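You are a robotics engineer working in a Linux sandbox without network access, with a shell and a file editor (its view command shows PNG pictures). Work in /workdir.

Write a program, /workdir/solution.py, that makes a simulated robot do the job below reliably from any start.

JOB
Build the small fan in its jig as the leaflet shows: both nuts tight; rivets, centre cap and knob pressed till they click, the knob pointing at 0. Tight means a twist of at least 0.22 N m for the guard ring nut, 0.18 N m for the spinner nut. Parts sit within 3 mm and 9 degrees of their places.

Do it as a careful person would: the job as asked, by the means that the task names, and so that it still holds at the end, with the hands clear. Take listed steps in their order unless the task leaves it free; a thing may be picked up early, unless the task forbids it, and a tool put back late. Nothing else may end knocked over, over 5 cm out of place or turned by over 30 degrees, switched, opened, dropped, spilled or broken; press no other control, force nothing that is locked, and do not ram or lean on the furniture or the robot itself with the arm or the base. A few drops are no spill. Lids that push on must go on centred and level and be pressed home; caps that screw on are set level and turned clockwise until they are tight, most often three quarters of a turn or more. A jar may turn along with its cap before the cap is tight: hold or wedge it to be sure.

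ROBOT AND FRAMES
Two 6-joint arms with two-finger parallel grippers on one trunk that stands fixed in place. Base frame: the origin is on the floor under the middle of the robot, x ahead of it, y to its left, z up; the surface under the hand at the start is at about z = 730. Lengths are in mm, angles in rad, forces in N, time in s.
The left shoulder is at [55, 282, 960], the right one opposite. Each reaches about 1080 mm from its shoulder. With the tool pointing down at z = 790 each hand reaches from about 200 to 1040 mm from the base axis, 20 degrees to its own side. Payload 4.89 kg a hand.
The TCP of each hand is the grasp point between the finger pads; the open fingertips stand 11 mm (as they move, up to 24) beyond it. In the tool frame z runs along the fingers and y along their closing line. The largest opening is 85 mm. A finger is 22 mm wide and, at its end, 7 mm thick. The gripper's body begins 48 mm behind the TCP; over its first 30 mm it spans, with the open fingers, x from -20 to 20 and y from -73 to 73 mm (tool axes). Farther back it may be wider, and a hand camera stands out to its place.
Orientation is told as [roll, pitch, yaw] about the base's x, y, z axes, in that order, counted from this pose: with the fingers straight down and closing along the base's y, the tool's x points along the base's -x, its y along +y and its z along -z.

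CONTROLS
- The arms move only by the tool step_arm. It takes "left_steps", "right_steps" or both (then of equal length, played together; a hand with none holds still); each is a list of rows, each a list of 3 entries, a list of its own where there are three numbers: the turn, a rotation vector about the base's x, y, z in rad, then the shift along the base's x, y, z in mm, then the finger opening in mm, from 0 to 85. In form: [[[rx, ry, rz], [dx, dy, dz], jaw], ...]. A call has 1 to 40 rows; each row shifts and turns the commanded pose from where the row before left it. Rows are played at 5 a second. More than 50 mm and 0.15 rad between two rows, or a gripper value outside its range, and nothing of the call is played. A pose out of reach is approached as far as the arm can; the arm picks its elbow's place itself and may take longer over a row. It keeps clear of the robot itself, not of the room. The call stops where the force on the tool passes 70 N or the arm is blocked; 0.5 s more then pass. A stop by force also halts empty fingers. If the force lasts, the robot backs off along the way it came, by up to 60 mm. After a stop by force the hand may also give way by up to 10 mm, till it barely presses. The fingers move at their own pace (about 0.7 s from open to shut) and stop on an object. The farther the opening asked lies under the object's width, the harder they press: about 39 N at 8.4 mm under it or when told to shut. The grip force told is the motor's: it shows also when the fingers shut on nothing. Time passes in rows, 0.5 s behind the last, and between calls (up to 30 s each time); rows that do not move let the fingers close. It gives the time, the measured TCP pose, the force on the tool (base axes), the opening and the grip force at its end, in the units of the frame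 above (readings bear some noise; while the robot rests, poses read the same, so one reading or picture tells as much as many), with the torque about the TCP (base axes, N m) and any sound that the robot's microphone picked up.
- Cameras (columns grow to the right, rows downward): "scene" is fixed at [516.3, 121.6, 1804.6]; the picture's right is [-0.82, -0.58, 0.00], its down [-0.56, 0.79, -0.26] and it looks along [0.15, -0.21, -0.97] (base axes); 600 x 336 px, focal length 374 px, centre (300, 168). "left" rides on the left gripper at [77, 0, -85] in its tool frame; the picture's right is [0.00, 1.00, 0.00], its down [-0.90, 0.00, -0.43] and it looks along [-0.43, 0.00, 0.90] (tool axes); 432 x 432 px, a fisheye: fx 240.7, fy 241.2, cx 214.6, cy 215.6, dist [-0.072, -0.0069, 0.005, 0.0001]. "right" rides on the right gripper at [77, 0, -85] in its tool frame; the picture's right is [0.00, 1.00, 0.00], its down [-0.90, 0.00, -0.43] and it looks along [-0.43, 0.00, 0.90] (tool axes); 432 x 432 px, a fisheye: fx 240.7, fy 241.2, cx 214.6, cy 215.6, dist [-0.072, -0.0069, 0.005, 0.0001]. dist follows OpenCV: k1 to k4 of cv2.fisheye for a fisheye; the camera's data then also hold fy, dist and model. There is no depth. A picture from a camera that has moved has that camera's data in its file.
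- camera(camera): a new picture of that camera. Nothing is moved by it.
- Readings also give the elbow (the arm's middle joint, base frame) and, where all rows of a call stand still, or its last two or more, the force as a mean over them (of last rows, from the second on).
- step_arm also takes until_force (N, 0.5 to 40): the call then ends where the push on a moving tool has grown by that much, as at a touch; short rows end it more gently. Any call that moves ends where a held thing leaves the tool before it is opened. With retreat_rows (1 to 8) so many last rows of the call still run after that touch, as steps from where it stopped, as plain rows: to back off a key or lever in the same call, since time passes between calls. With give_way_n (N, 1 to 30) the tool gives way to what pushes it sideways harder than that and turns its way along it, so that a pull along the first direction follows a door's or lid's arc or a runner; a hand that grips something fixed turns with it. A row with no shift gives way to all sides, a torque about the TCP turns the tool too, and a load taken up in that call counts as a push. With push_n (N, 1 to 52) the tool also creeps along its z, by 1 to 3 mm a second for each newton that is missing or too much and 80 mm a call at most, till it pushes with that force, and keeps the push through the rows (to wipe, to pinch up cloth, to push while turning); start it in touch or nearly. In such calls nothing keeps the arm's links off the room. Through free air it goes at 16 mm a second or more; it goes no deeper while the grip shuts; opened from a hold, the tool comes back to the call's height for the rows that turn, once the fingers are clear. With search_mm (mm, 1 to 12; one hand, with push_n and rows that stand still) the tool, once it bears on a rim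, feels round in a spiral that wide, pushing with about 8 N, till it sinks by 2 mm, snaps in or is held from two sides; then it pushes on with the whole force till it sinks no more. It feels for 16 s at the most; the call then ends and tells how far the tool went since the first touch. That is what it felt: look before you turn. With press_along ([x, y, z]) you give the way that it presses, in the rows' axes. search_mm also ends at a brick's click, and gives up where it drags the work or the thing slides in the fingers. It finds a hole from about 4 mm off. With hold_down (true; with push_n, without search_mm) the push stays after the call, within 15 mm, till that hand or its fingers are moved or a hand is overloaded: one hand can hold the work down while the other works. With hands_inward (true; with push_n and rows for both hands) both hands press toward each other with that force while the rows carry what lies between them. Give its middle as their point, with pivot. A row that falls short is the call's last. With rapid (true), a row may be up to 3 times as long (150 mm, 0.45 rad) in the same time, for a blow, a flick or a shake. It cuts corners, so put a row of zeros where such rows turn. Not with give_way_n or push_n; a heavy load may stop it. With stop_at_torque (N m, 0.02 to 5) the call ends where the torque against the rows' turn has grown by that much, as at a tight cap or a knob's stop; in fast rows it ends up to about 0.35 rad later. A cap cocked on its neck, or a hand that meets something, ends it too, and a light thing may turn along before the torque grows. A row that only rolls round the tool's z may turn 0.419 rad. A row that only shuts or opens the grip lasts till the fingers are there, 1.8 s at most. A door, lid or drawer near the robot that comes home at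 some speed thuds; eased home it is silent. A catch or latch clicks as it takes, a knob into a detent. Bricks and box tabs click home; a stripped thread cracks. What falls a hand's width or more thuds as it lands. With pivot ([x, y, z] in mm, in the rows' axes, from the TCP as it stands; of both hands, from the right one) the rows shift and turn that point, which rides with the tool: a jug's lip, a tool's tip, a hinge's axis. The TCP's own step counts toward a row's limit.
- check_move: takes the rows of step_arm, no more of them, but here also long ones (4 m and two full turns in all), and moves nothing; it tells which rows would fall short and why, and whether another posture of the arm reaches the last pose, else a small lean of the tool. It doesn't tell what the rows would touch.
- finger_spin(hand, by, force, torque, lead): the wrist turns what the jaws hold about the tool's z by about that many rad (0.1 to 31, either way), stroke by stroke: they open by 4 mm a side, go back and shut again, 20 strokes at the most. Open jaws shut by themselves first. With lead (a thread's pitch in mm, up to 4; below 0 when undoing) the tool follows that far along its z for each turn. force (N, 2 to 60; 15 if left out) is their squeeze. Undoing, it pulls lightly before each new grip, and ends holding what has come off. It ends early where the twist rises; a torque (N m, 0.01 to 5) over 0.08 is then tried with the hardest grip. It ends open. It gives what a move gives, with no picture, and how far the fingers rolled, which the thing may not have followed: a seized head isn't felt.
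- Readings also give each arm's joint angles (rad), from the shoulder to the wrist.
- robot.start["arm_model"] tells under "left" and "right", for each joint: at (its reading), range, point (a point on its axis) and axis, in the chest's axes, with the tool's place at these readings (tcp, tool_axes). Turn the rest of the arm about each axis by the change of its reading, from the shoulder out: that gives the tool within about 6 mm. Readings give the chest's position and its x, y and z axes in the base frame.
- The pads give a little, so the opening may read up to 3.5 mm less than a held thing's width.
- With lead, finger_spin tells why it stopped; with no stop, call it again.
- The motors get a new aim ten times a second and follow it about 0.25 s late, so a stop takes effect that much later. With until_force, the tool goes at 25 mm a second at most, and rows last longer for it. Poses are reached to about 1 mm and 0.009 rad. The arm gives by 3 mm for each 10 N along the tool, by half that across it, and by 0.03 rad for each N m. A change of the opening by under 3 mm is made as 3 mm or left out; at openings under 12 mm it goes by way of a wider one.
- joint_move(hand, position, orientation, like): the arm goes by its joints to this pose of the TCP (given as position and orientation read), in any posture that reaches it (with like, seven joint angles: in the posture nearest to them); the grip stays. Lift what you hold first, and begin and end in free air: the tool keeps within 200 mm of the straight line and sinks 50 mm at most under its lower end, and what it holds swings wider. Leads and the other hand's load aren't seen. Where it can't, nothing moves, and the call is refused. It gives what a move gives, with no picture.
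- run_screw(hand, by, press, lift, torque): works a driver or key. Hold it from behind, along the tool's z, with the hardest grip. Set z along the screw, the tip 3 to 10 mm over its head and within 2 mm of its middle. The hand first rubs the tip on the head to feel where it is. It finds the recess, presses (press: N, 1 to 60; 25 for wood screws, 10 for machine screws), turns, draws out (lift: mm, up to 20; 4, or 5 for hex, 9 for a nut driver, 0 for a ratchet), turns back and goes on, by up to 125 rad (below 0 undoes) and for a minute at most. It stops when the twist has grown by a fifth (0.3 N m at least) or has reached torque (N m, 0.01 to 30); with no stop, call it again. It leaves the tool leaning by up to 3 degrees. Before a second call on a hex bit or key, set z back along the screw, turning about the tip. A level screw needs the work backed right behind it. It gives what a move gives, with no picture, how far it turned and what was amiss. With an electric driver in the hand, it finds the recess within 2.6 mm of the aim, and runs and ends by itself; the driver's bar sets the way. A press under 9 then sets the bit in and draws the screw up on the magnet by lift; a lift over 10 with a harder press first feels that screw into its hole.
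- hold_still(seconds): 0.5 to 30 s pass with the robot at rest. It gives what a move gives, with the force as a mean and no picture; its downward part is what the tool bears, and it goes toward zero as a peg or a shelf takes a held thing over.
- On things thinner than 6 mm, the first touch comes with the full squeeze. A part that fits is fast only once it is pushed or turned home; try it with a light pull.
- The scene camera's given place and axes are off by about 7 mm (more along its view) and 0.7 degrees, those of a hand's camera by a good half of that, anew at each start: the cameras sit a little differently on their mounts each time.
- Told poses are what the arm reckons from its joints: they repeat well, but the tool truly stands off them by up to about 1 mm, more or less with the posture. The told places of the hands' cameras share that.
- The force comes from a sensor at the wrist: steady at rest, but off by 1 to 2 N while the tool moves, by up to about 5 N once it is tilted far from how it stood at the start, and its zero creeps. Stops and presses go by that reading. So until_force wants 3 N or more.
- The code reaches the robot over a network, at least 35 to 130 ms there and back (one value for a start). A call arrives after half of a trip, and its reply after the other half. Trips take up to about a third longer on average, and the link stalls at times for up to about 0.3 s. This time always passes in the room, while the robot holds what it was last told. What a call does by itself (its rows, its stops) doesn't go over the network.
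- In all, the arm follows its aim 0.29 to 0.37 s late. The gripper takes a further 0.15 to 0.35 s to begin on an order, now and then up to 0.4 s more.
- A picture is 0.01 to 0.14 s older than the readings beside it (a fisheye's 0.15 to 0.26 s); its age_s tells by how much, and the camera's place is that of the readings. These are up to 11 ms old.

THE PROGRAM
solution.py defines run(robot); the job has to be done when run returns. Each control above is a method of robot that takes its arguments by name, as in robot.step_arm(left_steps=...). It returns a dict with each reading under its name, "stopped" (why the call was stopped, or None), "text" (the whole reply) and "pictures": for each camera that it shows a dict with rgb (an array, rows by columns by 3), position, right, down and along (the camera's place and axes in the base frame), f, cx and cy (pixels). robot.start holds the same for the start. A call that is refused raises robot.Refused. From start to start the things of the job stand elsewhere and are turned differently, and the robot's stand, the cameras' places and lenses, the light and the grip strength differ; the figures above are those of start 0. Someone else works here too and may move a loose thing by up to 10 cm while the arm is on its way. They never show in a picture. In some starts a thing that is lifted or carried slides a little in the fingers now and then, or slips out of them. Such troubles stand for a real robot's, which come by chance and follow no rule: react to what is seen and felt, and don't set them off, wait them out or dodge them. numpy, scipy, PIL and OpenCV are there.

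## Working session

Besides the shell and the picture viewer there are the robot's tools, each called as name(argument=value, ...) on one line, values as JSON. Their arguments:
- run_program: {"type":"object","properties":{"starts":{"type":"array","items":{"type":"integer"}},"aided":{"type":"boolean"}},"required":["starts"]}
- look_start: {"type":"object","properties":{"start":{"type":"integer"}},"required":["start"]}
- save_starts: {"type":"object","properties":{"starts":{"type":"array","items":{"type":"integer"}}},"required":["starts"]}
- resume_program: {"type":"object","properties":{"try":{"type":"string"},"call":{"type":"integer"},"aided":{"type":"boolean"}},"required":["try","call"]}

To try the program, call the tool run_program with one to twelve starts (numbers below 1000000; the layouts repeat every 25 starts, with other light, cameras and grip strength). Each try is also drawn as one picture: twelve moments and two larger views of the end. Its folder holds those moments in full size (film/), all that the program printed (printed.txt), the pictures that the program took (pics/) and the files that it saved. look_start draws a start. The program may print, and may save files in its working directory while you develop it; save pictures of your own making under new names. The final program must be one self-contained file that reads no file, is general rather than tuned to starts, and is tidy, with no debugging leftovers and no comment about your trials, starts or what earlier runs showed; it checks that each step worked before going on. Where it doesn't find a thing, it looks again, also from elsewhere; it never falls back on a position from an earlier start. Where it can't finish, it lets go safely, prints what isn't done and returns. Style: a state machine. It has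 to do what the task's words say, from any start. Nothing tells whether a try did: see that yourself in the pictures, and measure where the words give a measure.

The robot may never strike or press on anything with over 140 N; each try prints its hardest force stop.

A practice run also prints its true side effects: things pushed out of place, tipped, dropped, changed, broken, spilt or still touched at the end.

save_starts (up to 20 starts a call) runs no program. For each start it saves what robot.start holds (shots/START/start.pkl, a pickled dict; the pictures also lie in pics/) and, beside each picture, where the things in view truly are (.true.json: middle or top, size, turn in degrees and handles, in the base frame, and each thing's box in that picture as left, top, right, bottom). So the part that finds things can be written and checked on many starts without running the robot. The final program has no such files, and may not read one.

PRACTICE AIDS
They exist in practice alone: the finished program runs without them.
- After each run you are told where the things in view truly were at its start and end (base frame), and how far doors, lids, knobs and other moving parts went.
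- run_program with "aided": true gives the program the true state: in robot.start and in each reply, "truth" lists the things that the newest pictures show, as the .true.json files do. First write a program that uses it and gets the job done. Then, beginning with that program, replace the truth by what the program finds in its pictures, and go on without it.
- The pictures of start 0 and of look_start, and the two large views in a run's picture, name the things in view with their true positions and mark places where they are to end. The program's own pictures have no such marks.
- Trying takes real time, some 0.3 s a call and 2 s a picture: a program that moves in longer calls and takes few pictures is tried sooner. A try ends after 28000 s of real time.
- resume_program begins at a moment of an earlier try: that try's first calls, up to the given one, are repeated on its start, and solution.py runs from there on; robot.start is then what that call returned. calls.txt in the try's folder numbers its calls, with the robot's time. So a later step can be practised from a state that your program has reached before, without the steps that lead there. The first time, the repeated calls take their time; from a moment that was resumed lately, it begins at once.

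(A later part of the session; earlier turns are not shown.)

```bash
cd /workdir && cat src/c_vision.py src/d_jig.py
```

```text
# ---------------------------------------------------------------- pictures and edge fitting

Edge = namedtuple("Edge", "feature points outward along")
LEAST_STEP = {"light": 0.18, "dark": 0.18, "green": 0.07, "grey": 0.09, "lime": 0.07, "black": 0.2, "any": 0.1}


class View:
    """A fisheye picture with the pose of its camera and of the tool that carries it."""

    def __init__(self, picture, hand):
        self.rgb = picture["rgb"]
        self.focal = np.array([picture["f"], picture["fy"]])
        self.centre = np.array([picture["cx"], picture["cy"]])
        self.dist = np.array(picture["dist"])
        left, _, right = np.linalg.svd(np.array([picture["right"], picture["down"], picture["along"]]).T)
        self.told = pose(picture["position"], left @ right)
        self.place(nudged(self.told, hand.mount))
        self.tool, self.opening = hand.at, hand.width
        colour = cv2.GaussianBlur(self.rgb.astype(np.float32), (0, 0), 0.6) + 6
        r, g, b = colour.transpose(2, 0, 1)
        total = r + g + b
        self.features = {"light": np.log(total), "dark": -np.log(total), "grey": 3 * (b - r) / total,
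                         "green": 3 * (g - (r + b) / 2) / total, "lime": 3 * (g - r) / total,
                         "black": -np.log(np.maximum(1.8 * r - b, 0.4 * r))}
        self.free = self.unhidden()
        wood = (self.free > 0) & (self.features["lime"] < -0.1)
        for name, low, high in (("grey", 0.12, 0.36), ("green", 0.1, 0.3)):
            over = self.features[name] - (np.median(self.features[name][wood]) if wood.any() else 0.0)
            self.features[name + "ness"] = np.clip((over - low) / (high - low), 0, 1)

    def place(self, camera):
        self.camera, self.eye = camera, camera[:3, 3]

    def project(self, points, camera=None):
        camera = self.camera if camera is None else camera
        q = (np.asarray(points, float) - camera[:3, 3]) @ camera[:3, :3]
        off = np.hypot(q[..., 0], q[..., 1]) + 1e-9
        angle = np.arctan2(off, q[..., 2])
        bent = angle * (1 + angle ** 2 * np.polyval(self.dist[::-1], np.minimum(angle, 1.4) ** 2))
        return q[..., :2] * (bent / off)[..., None] * self.focal + self.centre

    def unhidden(self):
        """1 where the picture shows the room: inside the lens's circle and not behind the fingers."""
        height, width = self.rgb.shape[:2]
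        free = np.zeros((height, width), np.uint8)
        cv2.circle(free, tuple(int(v) for v in self.centre), 232, 1, -1)
        tip, half = fingertip(self.opening), self.opening / 2
        blocks = [[(x, s * y, z) for x in (-deep, deep) for y in ys for z in zs]
                  for s in (-1, 1) for deep, ys, zs in (
                      (12, (half - 0.5, half + 8.5), (tip + 0.5, tip - 38)),
                      (11, (half + 2, half + 15), (tip - 16, tip - 38)),
                      (15, (half + 2, half + 25), (tip - 34, tip - 60)),
                      (20, (0, half + 33), (-52, -84)))]
        for block in blocks:
            self.blot(free, apply(self.tool, block))
        return cv2.erode(free, np.ones((5, 5), np.uint8), borderValue=0)

    def blot(self, free, points):
        outline = cv2.convexHull(self.project(points).astype(np.float32))
        cv2.fillConvexPoly(free, np.round(outline).astype(np.int32), 0)

    def past(self, points):
        """This view, without what is hidden behind the body that the points span."""
        view, free = copy(self), np.ones_like(self.free)
        self.blot(free, points)
        view.free = self.free & cv2.erode(free, np.ones((5, 5), np.uint8))
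        return view

    def sample(self, feature, pixels):
        return map_coordinates(self.features[feature], [pixels[..., 1], pixels[..., 0]], order=1, mode="nearest")

    def fall(self, feature, inner, outer):
        """How much the feature falls from the inner pixels to the outer; "any" is any change of colour."""
        if feature != "any":
            return self.sample(feature, inner) - self.sample(feature, outer)
        return np.sqrt(sum((weight * self.fall(name, inner, outer)) ** 2
                           for name, weight in (("light", 0.6), ("grey", 1.0), ("green", 1.0))))

    def shows(self, pixels):
        return map_coordinates(self.free, [pixels[..., 1], pixels[..., 0]], order=0, cval=0) > 0

    def normals(self, T, edge):
        """The edge's pixels, and unit vectors across it that point to the outside."""
        pixels = self.project(apply(T, edge.points))
        along = unit(self.project(apply(T, edge.points + 0.1 * edge.along)) - pixels)
        across = along[:, ::-1] * [1, -1]
        outward = self.project(apply(T, edge.points + 0.1 * edge.outward)) - pixels
        return pixels, across * np.sign(np.sum(across * outward, 1))[:, None]

    def seek(self, T, edge, reach, offset=0.0):
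        """Where the feature falls most steeply across the edge, within reach pixels of it."""
        pixels, across = self.normals(T, edge)
        pixels = pixels + offset
        steps = np.arange(-reach - 1, reach + 1.01, 0.25)
        scan = pixels[:, None] + steps[:, None] * across[:, None]
        fall, steps = self.fall(edge.feature, scan[:, :-6], scan[:, 6:]), steps[3:-3]
        best = np.argmax(fall * np.exp(-0.5 * (steps / (1.5 * reach)) ** 2), 1)
        peak = fall[np.arange(len(best)), best]
        weight = np.clip(fall - 0.6 * peak[:, None], 0, None) * (np.abs(steps - steps[best][:, None]) <= 1.5)
        found = pixels + across * (weight @ steps / (weight.sum(1) + 1e-9))[:, None]
        seen = self.shows(pixels) & self.shows(found)
        good = seen & (peak > LEAST_STEP[edge.feature]) & (best > 0) & (best < len(steps) - 1)
        return found, across, good, seen

    def response(self, T, edges, offsets):
        """How well the picture bears out the edges (0 to 1), for each of the pixel offsets."""
        total, count = np.zeros(len(offsets)), 0
        for edge in edges:
            pixels, across = self.normals(T, edge)
            at = pixels[None] + offsets[:, None]
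            fall = self.fall(edge.feature, at - 1.2 * across, at + 1.2 * across)
            total += (np.clip(fall / (3 * LEAST_STEP[edge.feature]), -0.3, 1) * self.shows(at)).sum(1)
            count += self.shows(pixels).sum()
        return total / max(count, 12)

    def best_offset(self, T, edges, reach, stride=1.0):
        """The shift in the picture that suits the edges best, and how well."""
        steps = np.arange(-reach, reach + 0.1, stride)
        offsets = np.stack(np.meshgrid(steps, steps), -1).reshape(-1, 2)
        scores = self.response(T, edges, offsets)
        return offsets[np.argmax(scores)], scores.max()

    def plan(self, T, half, cell, features):
        """The features on the plane z = 0 of T as square maps (first index x), and where they are seen."""
        steps = np.arange(-half, half + 0.01, cell)
        x, y = np.meshgrid(steps, steps, indexing="ij")
        points = apply(T, np.stack([x, y, 0 * x], -1))
        pixels = self.project(points)
        return [self.sample(name, pixels) for name in features], self.shows(pixels), points


def circle(feature, centre, radius, count, inward=False):
    """A level circle whose inside (or, with inward, whose outside) is rich in the feature."""
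    angles = (np.arange(count) + 0.5) * 2 * np.pi / count
    radial = heading(angles)
    return Edge(feature, centre + radius * radial, -radial if inward else radial, heading(angles + np.pi / 2))


def segment(feature, start, end, outward, count):
    start, end = np.array(start, float), np.array(end, float)
    share = (np.arange(count)[:, None] + 0.5) / count
    return Edge(feature, start + share * (end - start), np.tile(np.array(outward, float), (count, 1)),
                np.tile(unit(end - start), (count, 1)))


def polygon(feature, corners, spacing, closed=True):
    """The sides of a nearly level polygon that is rich in the feature; corners run anticlockwise."""
    corners = np.array(corners, float)
    sides = list(zip(corners, np.roll(corners, -1, 0)))
    return [segment(feature, a, b, np.cross(unit(b - a), UP), max(1, round(np.linalg.norm(b - a) / spacing)))
            for a, b in (sides if closed else sides[:-1])]


def subset(edge, keep):
    return Edge(edge.feature, edge.points[keep], edge.outward[keep], edge.along[keep])


def joined(edges):
    """One edge for each feature."""
    names = sorted({edge.feature for edge in edges if len(edge.points)})
    return [Edge(name, *(np.vstack([edge[k] for edge in edges if edge.feature == name]) for k in (1, 2, 3)))
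            for name in names]


def repeated(edges, times):
    """The edges at each of `times` equal turns about z."""
    turns = [turn([0, 0, 2 * np.pi * k / times]) for k in range(times)]
    return [Edge(edge.feature, *(part @ R.T for part in edge[1:])) for R in turns for edge in edges]


def drum(feature, radius, bottom, top, eye, count=48):
    """The outline of an upright cylinder as seen from the eye."""
    edges = []
    for z, face_seen in ((top, eye[2] > top), (bottom, eye[2] < bottom)):
        rim = circle(feature, UP * z, radius, count)
        wall_seen = np.sum(rim.outward * (eye - rim.points), 1) > 0
        outward = rim.outward if face_seen else rim.outward * 0 + UP * np.sign(z - (top + bottom) / 2)
        edges.append(subset(rim._replace(outward=outward), wall_seen != face_seen))
    return edges + flanks(feature, (radius, bottom), (radius, top), eye, 2 * np.pi * radius / count)


def flanks(feature, lower, upper, eye, spacing):
    """The two sides of a steep cone between two rings (radius, height), as seen from the eye."""
    away = np.hypot(eye[0], eye[1])
    if away < 1.5 * upper[0]:
        return []
    count = max(2, int((upper[1] - lower[1]) / spacing * away / np.linalg.norm(eye)))
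    sides = [heading(np.arctan2(eye[1], eye[0]) + sign * np.arccos(upper[0] / away)) for sign in (-1, 1)]
    return [segment(feature, side * lower[0] + UP * lower[1], side * upper[0] + UP * upper[1], side, count)
            for side in sides]


def beside(edges, eye, radius, bottom, top):
    """The parts of the edges that are seen neither before nor behind an upright cylinder."""
    kept = []
    for edge in edges:
        ray = edge.points - eye
        limits = np.sort((np.array([bottom, top]) - eye[2]) / (ray[:, 2:] + 1e-9), 1)
        nearest = np.clip(-(ray[:, :2] @ eye[:2]) / (np.sum(ray[:, :2] ** 2, 1) + 1e-9), *limits.T)
        kept.append(subset(edge, np.linalg.norm(eye[:2] + nearest[:, None] * ray[:, :2], axis=1) > radius))
    return kept


def solve(misses, sigma, start, scale):
    """Robust Gauss-Newton: the parameters that make the misses (pixels) small, given their priors."""
    x, sigma = np.array(start, float), np.asarray(sigma, float)
    for _ in range(3):
        miss = misses(x)
        slope = np.stack([(misses(x + 1e-3 * step) - miss) / 1e-3 for step in np.diag(sigma)], 1)
        weight = 1 / (1 + (miss / scale) ** 2) / 0.6 ** 2
        normal = slope.T @ (slope * weight[:, None]) + np.eye(len(x))
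        x = x - sigma * np.linalg.solve(normal, slope.T @ (weight * miss) + x / sigma)
    return x


def fit(views, shape, guess, sigma, reaches=(4, 3, 2, 1.5), search=0, about=None):
    """The pose near the guess at which the shape's edges lie on those of the views, and the share that does.

    shape(eye) gives the edges that are seen from a place in the shape's frame.  sigma tells how far
    the pose may differ from the guess, along and about the axes of the pose `about` (else its own).
    With search, each view is first scanned that many pixels around the guess.
    """
    about = guess if about is None else about
    inner, x, share = inverse(about) @ guess, np.zeros(6), 0.0
    for number, reach in enumerate(reaches):
        T, sought, seen_count = nudged(about, x) @ inner, [], 0
        for view in views:
            edges = joined(shape(apply(inverse(T), view.eye)))
            offset = view.best_offset(T, edges, search)[0] if search and number == 0 else 0.0
            for edge in edges:
                found, across, good, seen = view.seek(T, edge, reach, offset)
                sought.append((view, edge.points[good], found[good], across[good]))
                seen_count += seen.sum()

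        def misses(step):
            moved = nudged(about, step) @ inner
            return np.concatenate([np.sum((view.project(apply(moved, points)) - found) * across, 1)
                                   for view, points, found, across in sought])

        if sum(len(item[1]) for item in sought) < 8:
            return T, 0.0
        x = solve(misses, sigma, x, 0.3 * (reach + (search if number == 0 else 0)))
        share = np.sum(np.abs(misses(x)) < 0.9) / max(seen_count, 20)
    return nudged(about, x) @ inner, float(share)


def disc_mean(image, radius, inner=-1.0):
    """The mean of the map over a disc (or ring) around each cell; radii are in cells."""
    steps = np.arange(-int(radius), int(radius) + 1)
    away = np.hypot(*np.meshgrid(steps, steps))
    kernel = ((away <= radius) & (away > inner)).astype(np.float32)
    return cv2.filter2D(image.astype(np.float32), -1, kernel / kernel.sum(), borderType=cv2.BORDER_CONSTANT)


def peaks(score, spacing, least, most=4):
    """The highest cells of the map, no two of them nearer than the spacing."""
    score, found = cv2.GaussianBlur(score.astype(np.float32), (0, 0), 1.0), []
    while len(found) < most and score.max() > least:
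        found.append(np.unravel_index(np.argmax(score), score.shape))
        cv2.circle(score, (int(found[-1][1]), int(found[-1][0])), int(spacing), 0.0, -1)
    return found


# ---------------------------------------------------------------- the jig

BOARD_TOP, BOARD_X, BOARD_Y = 9.0, (-225.0, 115.0), 400.0
TABLE_FRONT, WALL_Y = -262.0, -600.0
RAISED = 45.0        # a part whose middle is higher than this is on the fan
MOTOR_TOP, MOTOR_RADIUS = 83.0, 43.3
DIAL, DIAL_RADIUS = np.array([-168.0, 0.0, 45.7]), 32.2
POST_ANGLES = np.pi / 4 + np.arange(4) * np.pi / 2
POSTS, POST_TOP = heading(POST_ANGLES) * 121.5, 125.0
RIVET_SEAT, RACK_TOP = 120.0, 23.0
RACK_HOLES = [(x, y) for x in (-149.5, -194.5) for y in (-335.0, -378.0)]
HOLDERS = [(-211.5, -105.5 - 78.0 * k, 17.5) for k in range(3)]
# What is fixed, as boxes (x from, x to, y from, y to, top) and as rings (x, y, inner, outer radius, top).
FIXED_BOXES = np.array([(TABLE_FRONT, 900, -900, 900, 0), (*BOARD_X, -BOARD_Y, BOARD_Y, BOARD_TOP),
                        (-208, -136, -393, -320, RACK_TOP),
                        *((x - 8, x + 15, y - 8, y + 8, 23) for x, y, _ in HOLDERS),
                        (-180, -156, -60, 60, 26), (-14, 14, -60, 60, 28),
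                        (170, 900, -900, 900, 110), (230, 900, -900, 900, 300)])
FIXED_RINGS = np.array([(0, 0, 0, 46, MOTOR_TOP + 1), (0, 0, 28, 33, 89), (0, 0, 0, 12, 99), (0, 0, 0, 8, 116),
                        (0, 0, 0, 3, 130), (-60, 0, 0, 22, 50), (-100, 0, 0, 36, 48), (-135, 0, 0, 42, 46),
                        (-168, 0, 0, 44, 46), (-168, 0, 0, 3, 58),
                        *((x, y, 0, 10, POST_TOP) for x, y, _ in POSTS)])


def on_board(x, y):
    return (x > BOARD_X[0]) & (x < BOARD_X[1]) & (np.abs(y) < BOARD_Y)


def dial_shape(eye):
    return [circle("green", np.zeros(3), DIAL_RADIUS, 48)]


def jig_shape(eye):
    holes = [circle("dark", post + UP * POST_TOP, 4.9, 12) for post in POSTS]
    return [circle("grey", UP * MOTOR_TOP, MOTOR_RADIUS, 48), circle("green", DIAL, DIAL_RADIUS, 48), *holes]


def spot_jig(view, table):
    """The jig's pose from one picture: a green dial in a white base, and the motor's face beside it."""
    middle = view.eye + [110, 0, 0]
    (green, grey), seen, points = view.plan(pose([*middle[:2], table + DIAL[2]]), 330, 3.0, ("lime", "grey"))
    pale = np.clip(grey + 0.45, 0, 0.3) / 0.3 * seen
    leafy = np.clip(green / 0.15, 0, 1) * seen
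    score = disc_mean(leafy, 9) * disc_mean(pale * (1 - leafy), 14, 11.5)
    best = (0.0, None)
    for cell in peaks(score, 15, 0.15):
        dial, _ = fit([view], dial_shape, pose(points[cell]), [10, 10, 1, 0.01, 0.01, 0.01], (6, 4, 3, 2), search=5)
        guesses = [pose(dial[:3, 3], yaw=yaw) @ pose(-DIAL) for yaw in np.arange(-0.6, 0.61, 0.02)]
        for guess in sorted(guesses, key=lambda T: -view.best_offset(T, jig_shape(None), 2)[1])[:5]:
            T, share = fit([view], jig_shape, guess, [10, 10, 8, 0.01, 0.01, 0.05], (5, 4, 3, 2), search=3)
            best = max(best, (share, T), key=lambda item: item[0])
    return best[1] if best[0] > 0.45 else None


def calibrate(views_by_hand, jig):
    """Each camera's true seat on its hand, and the jig's pose, from pictures taken at different turns."""
    edges = joined(jig_shape(None))
    views = [(k, view) for k, group in enumerate(views_by_hand) for view in group]
    mount_sigma, jitter_sigma = [5, 5, 5, 0.01, 0.01, 0.01], [0.2, 0.2, 0.2, 0.0005, 0.0005, 0.0005]
    hands = len(views_by_hand)
    sigma = np.r_[[20, 20, 10, 1e-4, 1e-4, 0.05], mount_sigma * hands, jitter_sigma * len(views)]
    x = np.zeros(len(sigma))

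    def cameras(x):
        steps = x[6:].reshape(-1, 6)
        return [nudged(view.told, steps[k] + steps[hands + n]) for n, (k, view) in enumerate(views)]

    for number, reach in enumerate((5, 4, 3, 2, 1.5)):
        T, sought = nudged(jig, x[:6]), []
        for n, ((_, view), camera) in enumerate(zip(views, cameras(x))):
            view.place(camera)
            offset = view.best_offset(T, edges, 18)[0] if number == 0 else 0.0
            for edge in edges:
                found, across, good, _ = view.seek(T, edge, reach, offset)
                sought.append((n, edge.points[good], found[good], across[good]))

        def misses(x):
            T, placed = nudged(jig, x[:6]), cameras(x)
            return np.concatenate([np.sum((views[n][1].project(apply(T, points), placed[n]) - found) * across, 1)
                                   for n, points, found, across in sought])

        x = solve(misses, sigma, x, 6.0 if number == 0 else 0.3 * reach)
    borne_out = np.sum(np.abs(misses(x)) < 0.7) / (len(views) * sum(len(edge.points) for edge in edges))
    T = nudged(jig, x[:6])
    return x[6:6 + 6 * hands].reshape(-1, 6), level(T, T[2, 3]), borne_out
```

```bash
cd /workdir && cat src/e_parts.py src/f_find.py
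```

```text
# ---------------------------------------------------------------- the parts

# tool: the tool's pose in the part's frame.  builds: whether the grasp serves to build the part in, and
# not just to move it.  short: how far above its seat the part may be let go.
Grasp = namedtuple("Grasp", "cost tool width builds short", defaults=(True, 0.0))


def pinch(point, yaw, lean, width, side=0.0):
    """The tool's pose with the point on the line of its fingertips, that far to the camera's side."""
    return tool_pose(point, yaw, lean) @ pose([-side, 0, -fingertip(width)])


class Part:
    """A round part that is held by its sides.  Its frame lies in the middle of its underside."""

    folds = 0            # it looks the same after each of so many turns; 0 for any turn
    grip_yaws = (0.0,)   # the turns of the tool with which it is gripped, but for those of its folds
    most_lean = 0.3      # how far the tool may lean as it is built in
    offset = np.zeros(3)  # from half its height to the middle of its bulk
    give = (8, 8, 0.6, 0.02, 0.02, 0.3)  # how far it may lie from a guess
    viewing = 150.0      # how far the camera keeps from it for a close look
    play = 0.06          # how far it may turn about the tool's axis as the fingers shut

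    def __init__(self, name, colour, radius, height, width, lowest):
        self.name, self.colour, self.radius, self.height = name, colour, radius, height
        self.width, self.lowest = width, lowest
        self.middle = UP * height / 2 + self.offset

    def outline(self, eye):
        return drum(self.colour, self.radius - 0.2, 0, self.height, eye) + self.crown(self.radius - 0.3, eye)

    def crown(self, radius, eye):
        """The stretch of its top's rim that is seen against its own side."""
        rim = circle("any", UP * self.height, radius, 36)
        return [subset(rim, np.sum(rim.outward * unit(eye - rim.points), 1) > 0.12)]

    def marks(self, eye):
        """The edges that tell how it is turned."""
        return []

    def shape(self, eye):
        return self.outline(eye) + self.marks(eye)

    def pattern(self, mean):
        """How much a spot looks like it; mean(feature, inner, outer, z) is that of a ring around the spot."""
        return mean("greenness", 0, 21, self.height) - mean("greenness", 29, 34, self.height / 2)

    def plane(self):
        """The height at which the pattern is looked for."""
        return self.height

    def body(self):
        """Points that span it."""
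        rim = heading(np.arange(12) * np.pi / 6) * self.radius
        return np.vstack([rim, rim + UP * self.height])

    def stack(self, P):
        """The room that it takes, as upright rings."""
        centre = apply(P, self.middle)
        radius = self.radius + self.height / 2 * np.sin(tilt_of(P))
        return [(*centre[:2], 0, radius, apply(P, self.body())[:, 2].max())]

    def turns(self, P):
        count = self.folds or 24
        return [P @ pose(yaw=2 * np.pi * k / count) for k in range(count)]

    def grasps(self, P):
        return [Grasp(abs(lean) + 0.3 * min(1.0, abs(lean) / self.most_lean),
                      pinch(UP * (self.lowest + (11 - abs(20 * lean)) * np.sin(abs(lean))), yaw, lean, self.width,
                            20 * lean), self.width, abs(lean) <= self.most_lean)
                for lean in (0.0, 0.02, 0.045, 0.1, -0.1, 0.2, -0.2, 0.3, -0.3) for yaw in self.grip_yaws]

    def rests(self, floor, P):
        """The poses in which it may be set down on the floor (a level pose) when it now lies at P."""
        return [floor @ pose(yaw=yaw_of(P))]

    def settled(self, P):
        """How it lies after it has been let go at P."""
        return P

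    def guesses(self, cell, spot):
        """How it may lie, seen at the spot: flat, or sloping from the board's edge down to the table."""
        x, y, _ = apply(inverse(cell.jig), spot)
        around = heading(np.arange(180) * np.pi / 90)
        borne = on_board(x + self.radius * around[:, 0], y + self.radius * around[:, 1])
        beyond = self.radius * np.cos(np.pi * borne.mean())
        poses = [cell.in_jig([x, y, floor]) for floor, likely in (
            (BOARD_TOP, beyond < 2.2), (0.0, beyond > self.radius - 3)) if likely]
        if beyond > 0.3 and borne.any():
            slope = 0.4
            for _ in range(6):
                overhang = self.radius + (beyond - self.height / 2 * np.sin(slope)) / np.cos(slope)
                slope = np.arcsin(min(0.7, BOARD_TOP / overhang))
            middle = pose([x, y, self.radius * np.sin(slope) + self.height / 2 * np.cos(slope)],
                          turn(unit(np.cross(around[borne].sum(0), UP)) * slope))
            poses.append(cell.jig @ middle @ pose(-self.middle))
        return poses


class RingNut(Part):
    most_lean = 0.05

    def outline(self, eye):
        return drum(self.colour, self.radius, 0, self.height, eye, 32) + [
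            circle(self.colour, UP * self.height, 12.6, 32, inward=True)]

    def shape(self, eye):
        return [edge._replace(feature="any") for edge in self.outline(eye)]

    def pattern(self, mean):
        return mean("greyness", 14, 19, 14) - np.maximum(mean("greyness", 0, 5, 7), mean("greyness", 27, 32, 7))


class Hub(Part):
    folds = 3
    grip_yaws = np.arange(8) * np.pi / 12

    def marks(self, eye):
        z = self.height
        slot = polygon("dark", [(19, 5.25, z), (10.3, 5.25, z), (10.3, -5.25, z), (19, -5.25, z)], 2.5, False)
        bore = segment("dark", (4.4, -6, z), (4.4, 6, z), (1, 0, 0), 6)
        return repeated([*slot, bore], 3)

    def pattern(self, mean):
        return super().pattern(mean) * np.clip((mean("light", 20, 23, 18) - mean("light", 0, 18, 18)) / 0.1, 0, 1)


class Cap(Part):
    def pattern(self, mean):
        holes = mean("light", 19, 22, 16) - mean("light", 0, 18, 16)
        return super().pattern(mean) * np.clip(2 - holes / 0.05, 0, 1)


class Spinner(Part):
    most_lean = 0.05

    def outline(self, eye):
        return (beside(drum("grey", self.radius, 0, 2.5, eye), eye, 16.0, 2.5, self.height)
                + beside(drum("grey", 15.7, 2.5, self.height, eye, 36), eye, self.radius + 0.5, 0, 2.5)
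                + self.crown(13.6, eye))

    def pattern(self, mean):
        whiteness = np.clip(2 + (mean("light", 0, 13, 21) - mean("light", 27, 32, 3)) / 0.2, 0, 1)
        solid = np.minimum(mean("greyness", 0, 8, 14), mean("greyness", 15, 19, 3))
        return whiteness * solid - mean("greyness", 27, 32, 3)

    def plane(self):
        return 8.0


class Knob(Part):
    folds = 1
    grip_yaws = (np.arange(8) + 0.5) * np.pi / 4

    def outline(self, eye):
        return drum("grey", 15.0, 0, self.height - 1.5, eye, 40) + self.crown(13.6, eye)

    def marks(self, eye):
        return polygon("light", [(-1.3, -4.3, self.height), (13, 0, self.height), (-1.3, 4.3, self.height)], 1.5)

    def pattern(self, mean):
        return mean("greyness", 0, 12, 16) - mean("greyness", 19, 24, 8)


class Guard(Part):
    """The basket and the grille: each has a rim with four tabs."""

    folds = 4
    grip_yaws = np.arange(6) * np.pi / 12
    viewing = 240.0
    give = (16, 16, 3, 0.03, 0.03, 0.3)
    tab_reach, hole_circle = 132.0, 120.6

    def tabs(self):
        return heading(POST_ANGLES) * self.hole_circle

    def body(self):
        rings = [heading(np.arange(24) * np.pi / 12) * radius + UP * z for radius, z in self.underside]
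        return np.vstack([*rings, heading(POST_ANGLES) * self.tab_reach + UP * self.tab_floor])

    def stack(self, P):
        base = P[2, 3] + self.radius * np.sin(tilt_of(P))
        return ([(*P[:2, 3], inner, outer, base + top) for inner, outer, top in self.profile]
                + [(*tab[:2], 0, self.tab_radius, base + self.tab_top) for tab in apply(P, self.tabs())])

    def border(self, eye):
        """The edges that stay in sight when more is built on it."""
        return self.rim(eye) + self.tab_edges()

    def tab_outlines(self, colour, half, z):
        corners = [(self.radius + 3, -half, z), (self.tab_reach, -half, z), (self.tab_reach, half, z),
                   (self.radius + 3, half, z)]
        edges = [*polygon(colour, corners, 5, False),
                 circle("any", np.array([self.hole_circle, 0, self.tab_floor]), 3.3, 8, inward=True)]
        R = turn(UP * np.pi / 4)
        return repeated([Edge(edge.feature, *(part @ R.T for part in edge[1:])) for edge in edges], 4)

    def guesses(self, cell, spot):
        return [pose([*spot[:2], cell.jig[2, 3] + BOARD_TOP])]


class Basket(Guard):
    play = 0.01
    tab_floor, tab_top, tab_radius = 44.0, 50.0, 18.0
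    underside = ((43, 0), (80, 10), (110, 33))
    profile = ((0, 46, 3), (46, 75, 12), (75, 95, 26), (95, 110, 45))

    def outline(self, eye):
        return self.rim(eye) + [circle("any", UP * 3, 13.0, 20, inward=True), circle("grey", UP * 3, 43.0, 24)]

    def rim(self, eye):
        rim = circle("grey", UP * 45, self.radius, 60)
        return [subset(rim, np.sum(rim.outward * (eye - rim.points), 1) < 0)]

    def tab_edges(self):
        return self.tab_outlines("grey", 13.0, 47.0)

    def marks(self, eye):
        return self.tab_edges() + repeated([circle("any", np.array([30.5, 0, 3]), 3.0, 6, inward=True)], 4)

    def pattern(self, mean):
        return mean("greyness", 17, 40, 3) - np.maximum(mean("greyness", 0, 8, 2), mean("greyness", 70, 100, 15))

    def plane(self):
        return 3.0

    def grasps(self, P):
        return [Grasp(abs(lean) + abs(angle), pinch(heading(angle) * 108 + UP * 35, angle + flip, lean, 3.0), 3.0)
                for lean in (0.0, 0.15, -0.15) for angle in (0.0, np.pi / 12, -np.pi / 12)
                for flip in (np.pi / 2, -np.pi / 2)]


class Grille(Guard):
    tab_floor, tab_top, tab_radius = 3.0, 3.0, 14.0
    underside = ((110, 0),)
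    profile = ((0, 21, 43), (21, 80, 26), (80, 97, 21), (97, 104, 15), (104, 110, 9))

    def outline(self, eye):
        return self.rim(eye) + [circle("any", UP * self.height, 20.0, 24)]

    def rim(self, eye):
        return drum("green", self.radius, 0, 8.5, eye, 72)

    def tab_edges(self):
        return self.tab_outlines("green", 8.8, 2.0)

    def marks(self, eye):
        return self.tab_edges()

    def pattern(self, mean):
        return 1.5 * (mean("greenness", 104, 110, 6) - mean("greenness", 115, 121, 6))

    def plane(self):
        return 6.0


class Blade(Part):
    """Its frame lies under the middle of its foot, with x along the rib."""

    folds = 1
    offset = np.array([53.0, 0.0, -2.5])
    viewing = 140.0
    play = 0.01

    def plate(self):
        half = np.array([28.0, 28.4, 31.3, 31.9, 29.5, 27.4, 26.8, 27.9])
        points = [53, 0, 0] + heading(np.radians(np.arange(-140, 141, 20))) * np.r_[half[:0:-1], half][:, None]
        return points + UP * (4.5 + 0.29 * points[:, 1:2])

    def foot(self, eye):
        """The foot's top with the root of the rib, and those upright edges that stand against the background."""
        z = self.height
        corners = [(4, 1.4, z), (4, 5, z), (-4, 5, z), (-4, -5, z), (4, -5, z), (4, -1.4, z)]
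        edges = polygon("any", corners, 1.2, False)
        edges += [segment("any", (5, s * 1.4, z), (14, s * 1.4, z), (0, s, 0), 5) for s in (-1, 1)]
        if eye[0] < -20 and abs(eye[1]) < 15:
            edges += [segment("lime", (-4, s * 5, 3), (-4, s * 5, z), (0, s, 0), 4) for s in (-1, 1)]
        return edges

    def outline(self, eye):
        return self.foot(eye) + polygon("green", self.plate(), 4, False)

    def pattern(self, mean):
        return mean("greenness", 0, 24, 5) - mean("greenness", 35, 40, 5)

    def plane(self):
        return 13.0

    def root(self):
        """Points that span the foot and the root of the rib."""
        return np.array([(x, s * y, z) for x, y in ((-4, 5), (4, 5), (25, 2)) for s in (-1, 1)
                         for z in (0, self.height)])

    def body(self):
        return np.vstack([self.plate(), self.root()])

    def stack(self, P):
        top = apply(P, self.body())[:, 2].max()
        return [(*apply(P, [x, 0, 8])[:2], 0, radius, top) for x, radius in ((0, 7), (14, 8), (32, 19), (53, 30))]

    def grasps(self, P):
        return [Grasp(abs(lean), pinch([23, 0, self.lowest + 7 * np.sin(abs(lean))], 0, lean, self.width), self.width)
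                for lean in (0.0, 0.08, 0.16, 0.24)]

    def settled(self, P):
        return P @ pose(axes=turn([0, 0.08, 0]))

    def guesses(self, cell, spot):
        held = [cell.in_jig(place) for place in HOLDERS]
        near = [P for P in held if np.linalg.norm((apply(P, self.middle) - spot)[:2]) < 14]
        loose = pose([*spot[:2], cell.jig[2, 3] + BOARD_TOP + 6.5])
        return near or [loose @ pose(yaw=yaw) @ pose(-self.middle) for yaw in np.arange(0, 2 * np.pi, 0.12)]


class Rivet(Part):
    """Its frame lies at the tip of its shank, with z toward the head."""

    offset = UP * 5.0
    give = (8, 8, 0.7, 0.04, 0.04, 0.3)
    viewing = 135.0
    play = 0.02

    def outline(self, eye):
        shank = (flanks("black", (2.8, 4.5), (2.8, 12), eye, 1.1) + flanks("black", (1.5, 1.2), (2.8, 4.5), eye, 1.1)
                 + drum("black", 1.3, 0.9, 1.2, eye, 8)[1:2])
        return beside(drum("black", 7.0, 12, 24, eye, 28), eye, 3.2, 0, 12) + beside(shank, eye, 7.6, 11.5, 24.5)

    def pattern(self, mean):
        darker = np.clip((mean("black", 0, 5, 17) - mean("black", 13, 18, 17)) / 0.8, 0, 1)
        return darker * np.clip(2 * mean("greyness", 0, 5, 17), 0, 1)

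    def plane(self):
        return 9.0

    def body(self):
        rim = heading(np.arange(8) * np.pi / 4)
        return np.vstack([rim * radius + UP * z for radius, z in ((2, 0), (7, 12), (7, 24))])

    def stack(self, P):
        head, shank = apply(P, [UP * 18, UP * 5])
        lying = np.sin(tilt_of(P))
        return [(*head[:2], 0, 7 + 2 * lying, head[2] + 7), (*shank[:2], 0, 3 + 2 * lying, shank[2] + 5)]

    def guesses(self, cell, spot):
        x, y, z = apply(inverse(cell.jig), spot)
        poses = [P for P in cell.sockets() if np.linalg.norm(apply(P, self.middle) - spot) < 17]
        if z > RAISED:
            return poses
        belly = np.array([(2.8, 0, 2), (2.8, 0, 6), (2.8, 0, 10), (7, 0, 15), (7, 0, 21),
                          *((0, y, z) for y in (-7, 7) for z in (12, 24))])
        around = apply(cell.jig, [(x + dx, y + dy, 0) for dx in (-5, 5) for dy in (-5, 5)])
        for floor in set(np.round(np.clip(cell.ground(around, ()) - cell.jig[2, 3], 0, RACK_TOP), 1)):
            if floor < RACK_TOP:
                poses.append(self.lying(cell.in_jig([x, y, floor]), np.pi))
            for yaw in np.arange(24) * np.pi / 12:
                for tilt in (1.59, 1.75, 1.9, 2.05, 2.2):
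                    P = self.lying(cell.in_jig([x, y, floor], yaw), tilt)
                    if np.all(apply(P, belly)[:, 2] > cell.ground(apply(P, belly), (), -2.5) - 1.0):
                        poses.append(P)
                        break
        return poses

    def lying(self, floor, tilt):
        """The rivet with its head on the floor, its belly (x) down and its shank toward the floor's -x."""
        return floor @ pose(UP * 7 * (np.sin(tilt) - np.cos(tilt)), turn([0, tilt, 0])) @ pose(-self.middle)

    def rests(self, floor, P):
        tilt = 2.05 if tilt_of(P) > 2.6 else 1.59
        return [self.lying(floor @ pose(yaw=yaw), tilt) for yaw in np.arange(8) * np.pi / 4] + [floor]

    def settled(self, P):
        floor = apply(P, self.middle) - UP * 7 * (np.sin(tilt_of(P)) - np.cos(tilt_of(P)))
        return self.lying(pose(floor, yaw=np.arctan2(P[1, 2], P[0, 2])), 1.59)

    def turns(self, P):
        if 0.5 < tilt_of(P) < 2.6:
            return [P @ pose(yaw=np.arctan2(-P[2, 1], -P[2, 0]))]
        return super().turns(P)

    def grasps(self, P):
        tilt, head = tilt_of(P), self.width
        if tilt <= 0.5:
            leans = ((0, 0), (0, 4), (0, -4), (0.15, 4), (0.3, 6), (0.4, 7), (0.5, 7), (0.6, 7), (-0.3, -6))
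            return [Grasp(abs(lean) + 0.02 * abs(side),
                          pinch(UP * (self.lowest + (11 - abs(side)) * np.sin(abs(lean))), 0, lean, head, side),
                          head, True, 2.5) for lean, side in leans]
        if tilt >= 2.6:
            return [Grasp(abs(lean), pinch(UP * (22 - 18 * abs(lean)), yaw, np.pi + lean, head, side), head, False)
                    for side in (6.5, -6.5) for yaw in (0, np.pi) for lean in (0, 0.1, -0.1)]
        return self.crosswise(tilt)

    def crosswise(self, tilt):
        """Grasps from above on a lying rivet; the one that leaves its head to the other hand serves to build."""
        # Each way: its cost, the gripped place on the axis, the pads' offset from it, their turn, the width.
        ways = [(0.3 + 0.02 * abs(off), 18.0, [off, 0], 0, self.width) for off in (0, -5, 5, 9, 12)]
        ways += [(0.9, 8.0, [off, 0], 0, 5.6) for off in (-8.5, -12)]
        ways += [(0.7 + 0.03 * abs(off), 12.4, [0, off], np.pi / 2, 23.2) for off in (0, 6, -6, 8, -8) if tilt < 1.72]
        ways = [(cost + 2 * abs(skew), z, off, yaw + flip + skew, width)
                for cost, z, off, yaw, width in ways for flip in (0, np.pi) for skew in (0, 0.22, -0.22)]
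        leans = ([0, 0, 0], [0.1, 0, 0], [-0.1, 0, 0], [0, 0.1, 0], [0, -0.1, 0])
        return [Grasp(cost + 0.12 * (4.8 - depth) + 3 * np.linalg.norm(lean),
                      pose(UP * z, turn([0, -tilt, 0]) @ turn(lean)) @ pinch([*off, -depth], yaw, 0, width),
                      width, cost == 0 and tilt < 1.72)
                for cost, z, off, yaw, width in [(0, 8.0, [-8.5, 0], np.pi, 5.6), *ways]
                for depth in (4.8, 2.5) for lean in leans]


BASKET = Basket("basket", "grey", 109.3, 50.0, 3.0, 35.0)
RING_NUT = RingNut("guard ring nut", "grey", 21.2, 14.0, 42.5, 5.0)
HUB = Hub("hub", "green", 24.5, 18.0, 49.0, 6.0)
BLADE = Blade("blade", "green", 30.0, 14.5, 2.8, 9.6)
SPINNER = Spinner("spinner nut", "grey", 21.0, 21.0, 31.0, 7.0)
GRILLE = Grille("grille", "green", 109.3, 43.0, 40.0, 31.0)
RIVET = Rivet("rivet", "black", 7.0, 24.0, 14.0, 16.0)
CAP = Cap("centre cap", "green", 24.5, 16.0, 49.0, 4.0)
KNOB = Knob("knob", "grey", 16.0, 16.0, 29.5, 4.0)


# ---------------------------------------------------------------- finding the parts

Found = namedtuple("Found", "part pose trust")
LEAST_TRUST, SURE = 0.4, 2.0


def spots(cell, view, part):
    """The places in the view that look like the part, best first."""
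    size, reach = (1.5 if part is RIVET else 2.0 if part.radius < 50 else 3.0), min(part.radius, 40.0)
    names = ("greyness", "greenness", "light", "black")
    centre = [*(view.eye + view.camera[:3, 2] * 120)[:2], cell.jig[2, 3] + BOARD_TOP + part.plane()]
    half = (0.8 if part is RIVET else 1.0) * (view.eye[2] - centre[2]) + part.radius
    maps, seen, points = view.plan(pose(centre), min(360.0, half), size, names)
    x, y, _ = np.moveaxis(apply(inverse(cell.jig), points), -1, 0)

    def mean(name, inner, outer, _):
        ring = outer / size, inner / size - (inner == 0)
        known = seen & ((x > TABLE_FRONT) | (inner < reach))
        return disc_mean(maps[names.index(name)] * known, *ring) / np.maximum(disc_mean(known, *ring), 0.2)

    in_sight = disc_mean(seen, part.radius / size) > (0.5 if isinstance(part, Guard) else 0.85)
    score = part.pattern(mean) * in_sight * (x > TABLE_FRONT - 12) * (x < 170) * (np.abs(y) < -WALL_Y - 30)
    return [points[k] for k in peaks(score, 1.5 * reach / size, 0.25, 8 if part is RIVET else 4)]


def likeness(view, part, P):
    """How well the colours in and around the part, at that pose, are those of its pattern."""
    def mean(name, inner, outer, z):
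        radii = np.sqrt(np.linspace(inner ** 2, outer ** 2, 7)[1::2])
        ring = (radii[:, None, None] * heading(np.arange(30) * np.pi / 15)).reshape(-1, 3)
        centre = part.middle * [1, 1, 0] + UP * z
        points = apply(P, centre) + ring if part is RIVET else apply(P, centre + ring)
        pixels = view.project(points)
        seen = view.shows(pixels)
        return view.sample(name, pixels[seen]).mean() if seen.any() else 0.0

    return float(np.clip(part.pattern(mean) / 0.55, 0, 1))


def best_turn(views, part, P, span):
    """The pose turned about its own axis, by up to the span either way, so that its marks are borne out best."""
    turns = [P @ pose(yaw=yaw) for yaw in np.arange(-span, span, min(0.07, 2.0 / part.radius))]
    return max(turns, key=lambda T: sum(
        view.best_offset(T, joined(part.marks(apply(inverse(T), view.eye))), 0)[1] for view in views))


def locate(views, part, guesses, search, give=None):
    """The part's pose that the views bear out best, starting from the guesses."""
    def promise(P):
        return sum(view.best_offset(P, joined(part.outline(apply(inverse(P), view.eye))), search, 2.0)[1]
                   for view in views)

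    give = give or part.give
    best = Found(part, pose(), 0.0)
    for guess in sorted(guesses, key=promise, reverse=True)[:3]:
        about = pose(apply(guess, part.middle))
        P, share = fit(views, part.outline, guess, give, (5, 4, 3, 2, 1.5), search, about)
        if part.marks(views[0].eye):
            P = best_turn(views, part, P, np.pi / part.folds)
            P, share = fit(views, part.shape, P, give, (3, 2, 1.5), about=pose(apply(P, part.middle)))
        trust = share * np.mean([likeness(view, part, P) for view in views])
        best = max(best, Found(part, P, trust), key=lambda found: found.trust)
    return best


def best_fit(*fits):
    return max(fits, key=lambda result: result[1])


def fit_turning(views, part, shape, guess, give, span, **options):
    """Like fit, but with a scan of the turns within the span: the few marks of a guard are easily missed."""
    P, share = fit(views, shape, guess, give, **options)
    if not isinstance(part, Guard):
        return P, share
    return best_fit((P, share), fit(views, shape, best_turn(views, part, P, span), give, **options))


def fit_near(views, part, guess, give, search):
    """The part's pose and share, from a fit that starts at the guess or from one that first scans around it."""
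    return best_fit(*(fit(views, part.shape, guess, give, (4, 3, 2, 1.5), pixels) for pixels in (0, search)))


def in_hand(view, part, held):
    """How the part sits in the fingers: its pose in the tool frame."""
    pads, give = view.tool @ pose([0, 0, fingertip(view.opening) - 5]), (1.0, 0.5, 0.4, 0.01, 0.012, part.play)
    P, share = fit_turning([view], part, part.shape, view.tool @ held, give, 0.15, about=pads)
    return inverse(view.tool) @ P if share > 0.3 else held


def centre_of(found):
    return apply(found.pose, found.part.middle)


def distinct(candidates, least):
    """The most trusted of the candidates, such that no two take the same room."""
    kept = []
    for found in sorted(candidates, key=lambda found: -found.trust):
        if found.trust > least and all(np.linalg.norm((centre_of(found) - centre_of(other))[:2])
                                       > 0.7 * (found.part.radius + other.part.radius) for other in kept):
            kept.append(found)
    return kept


def things_in(cell, view, parts):
    """The parts of these kinds that lie loose in the view."""
    return [locate([view], part, part.guesses(cell, spot), 6) for part in parts for spot in spots(cell, view, part)]
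```

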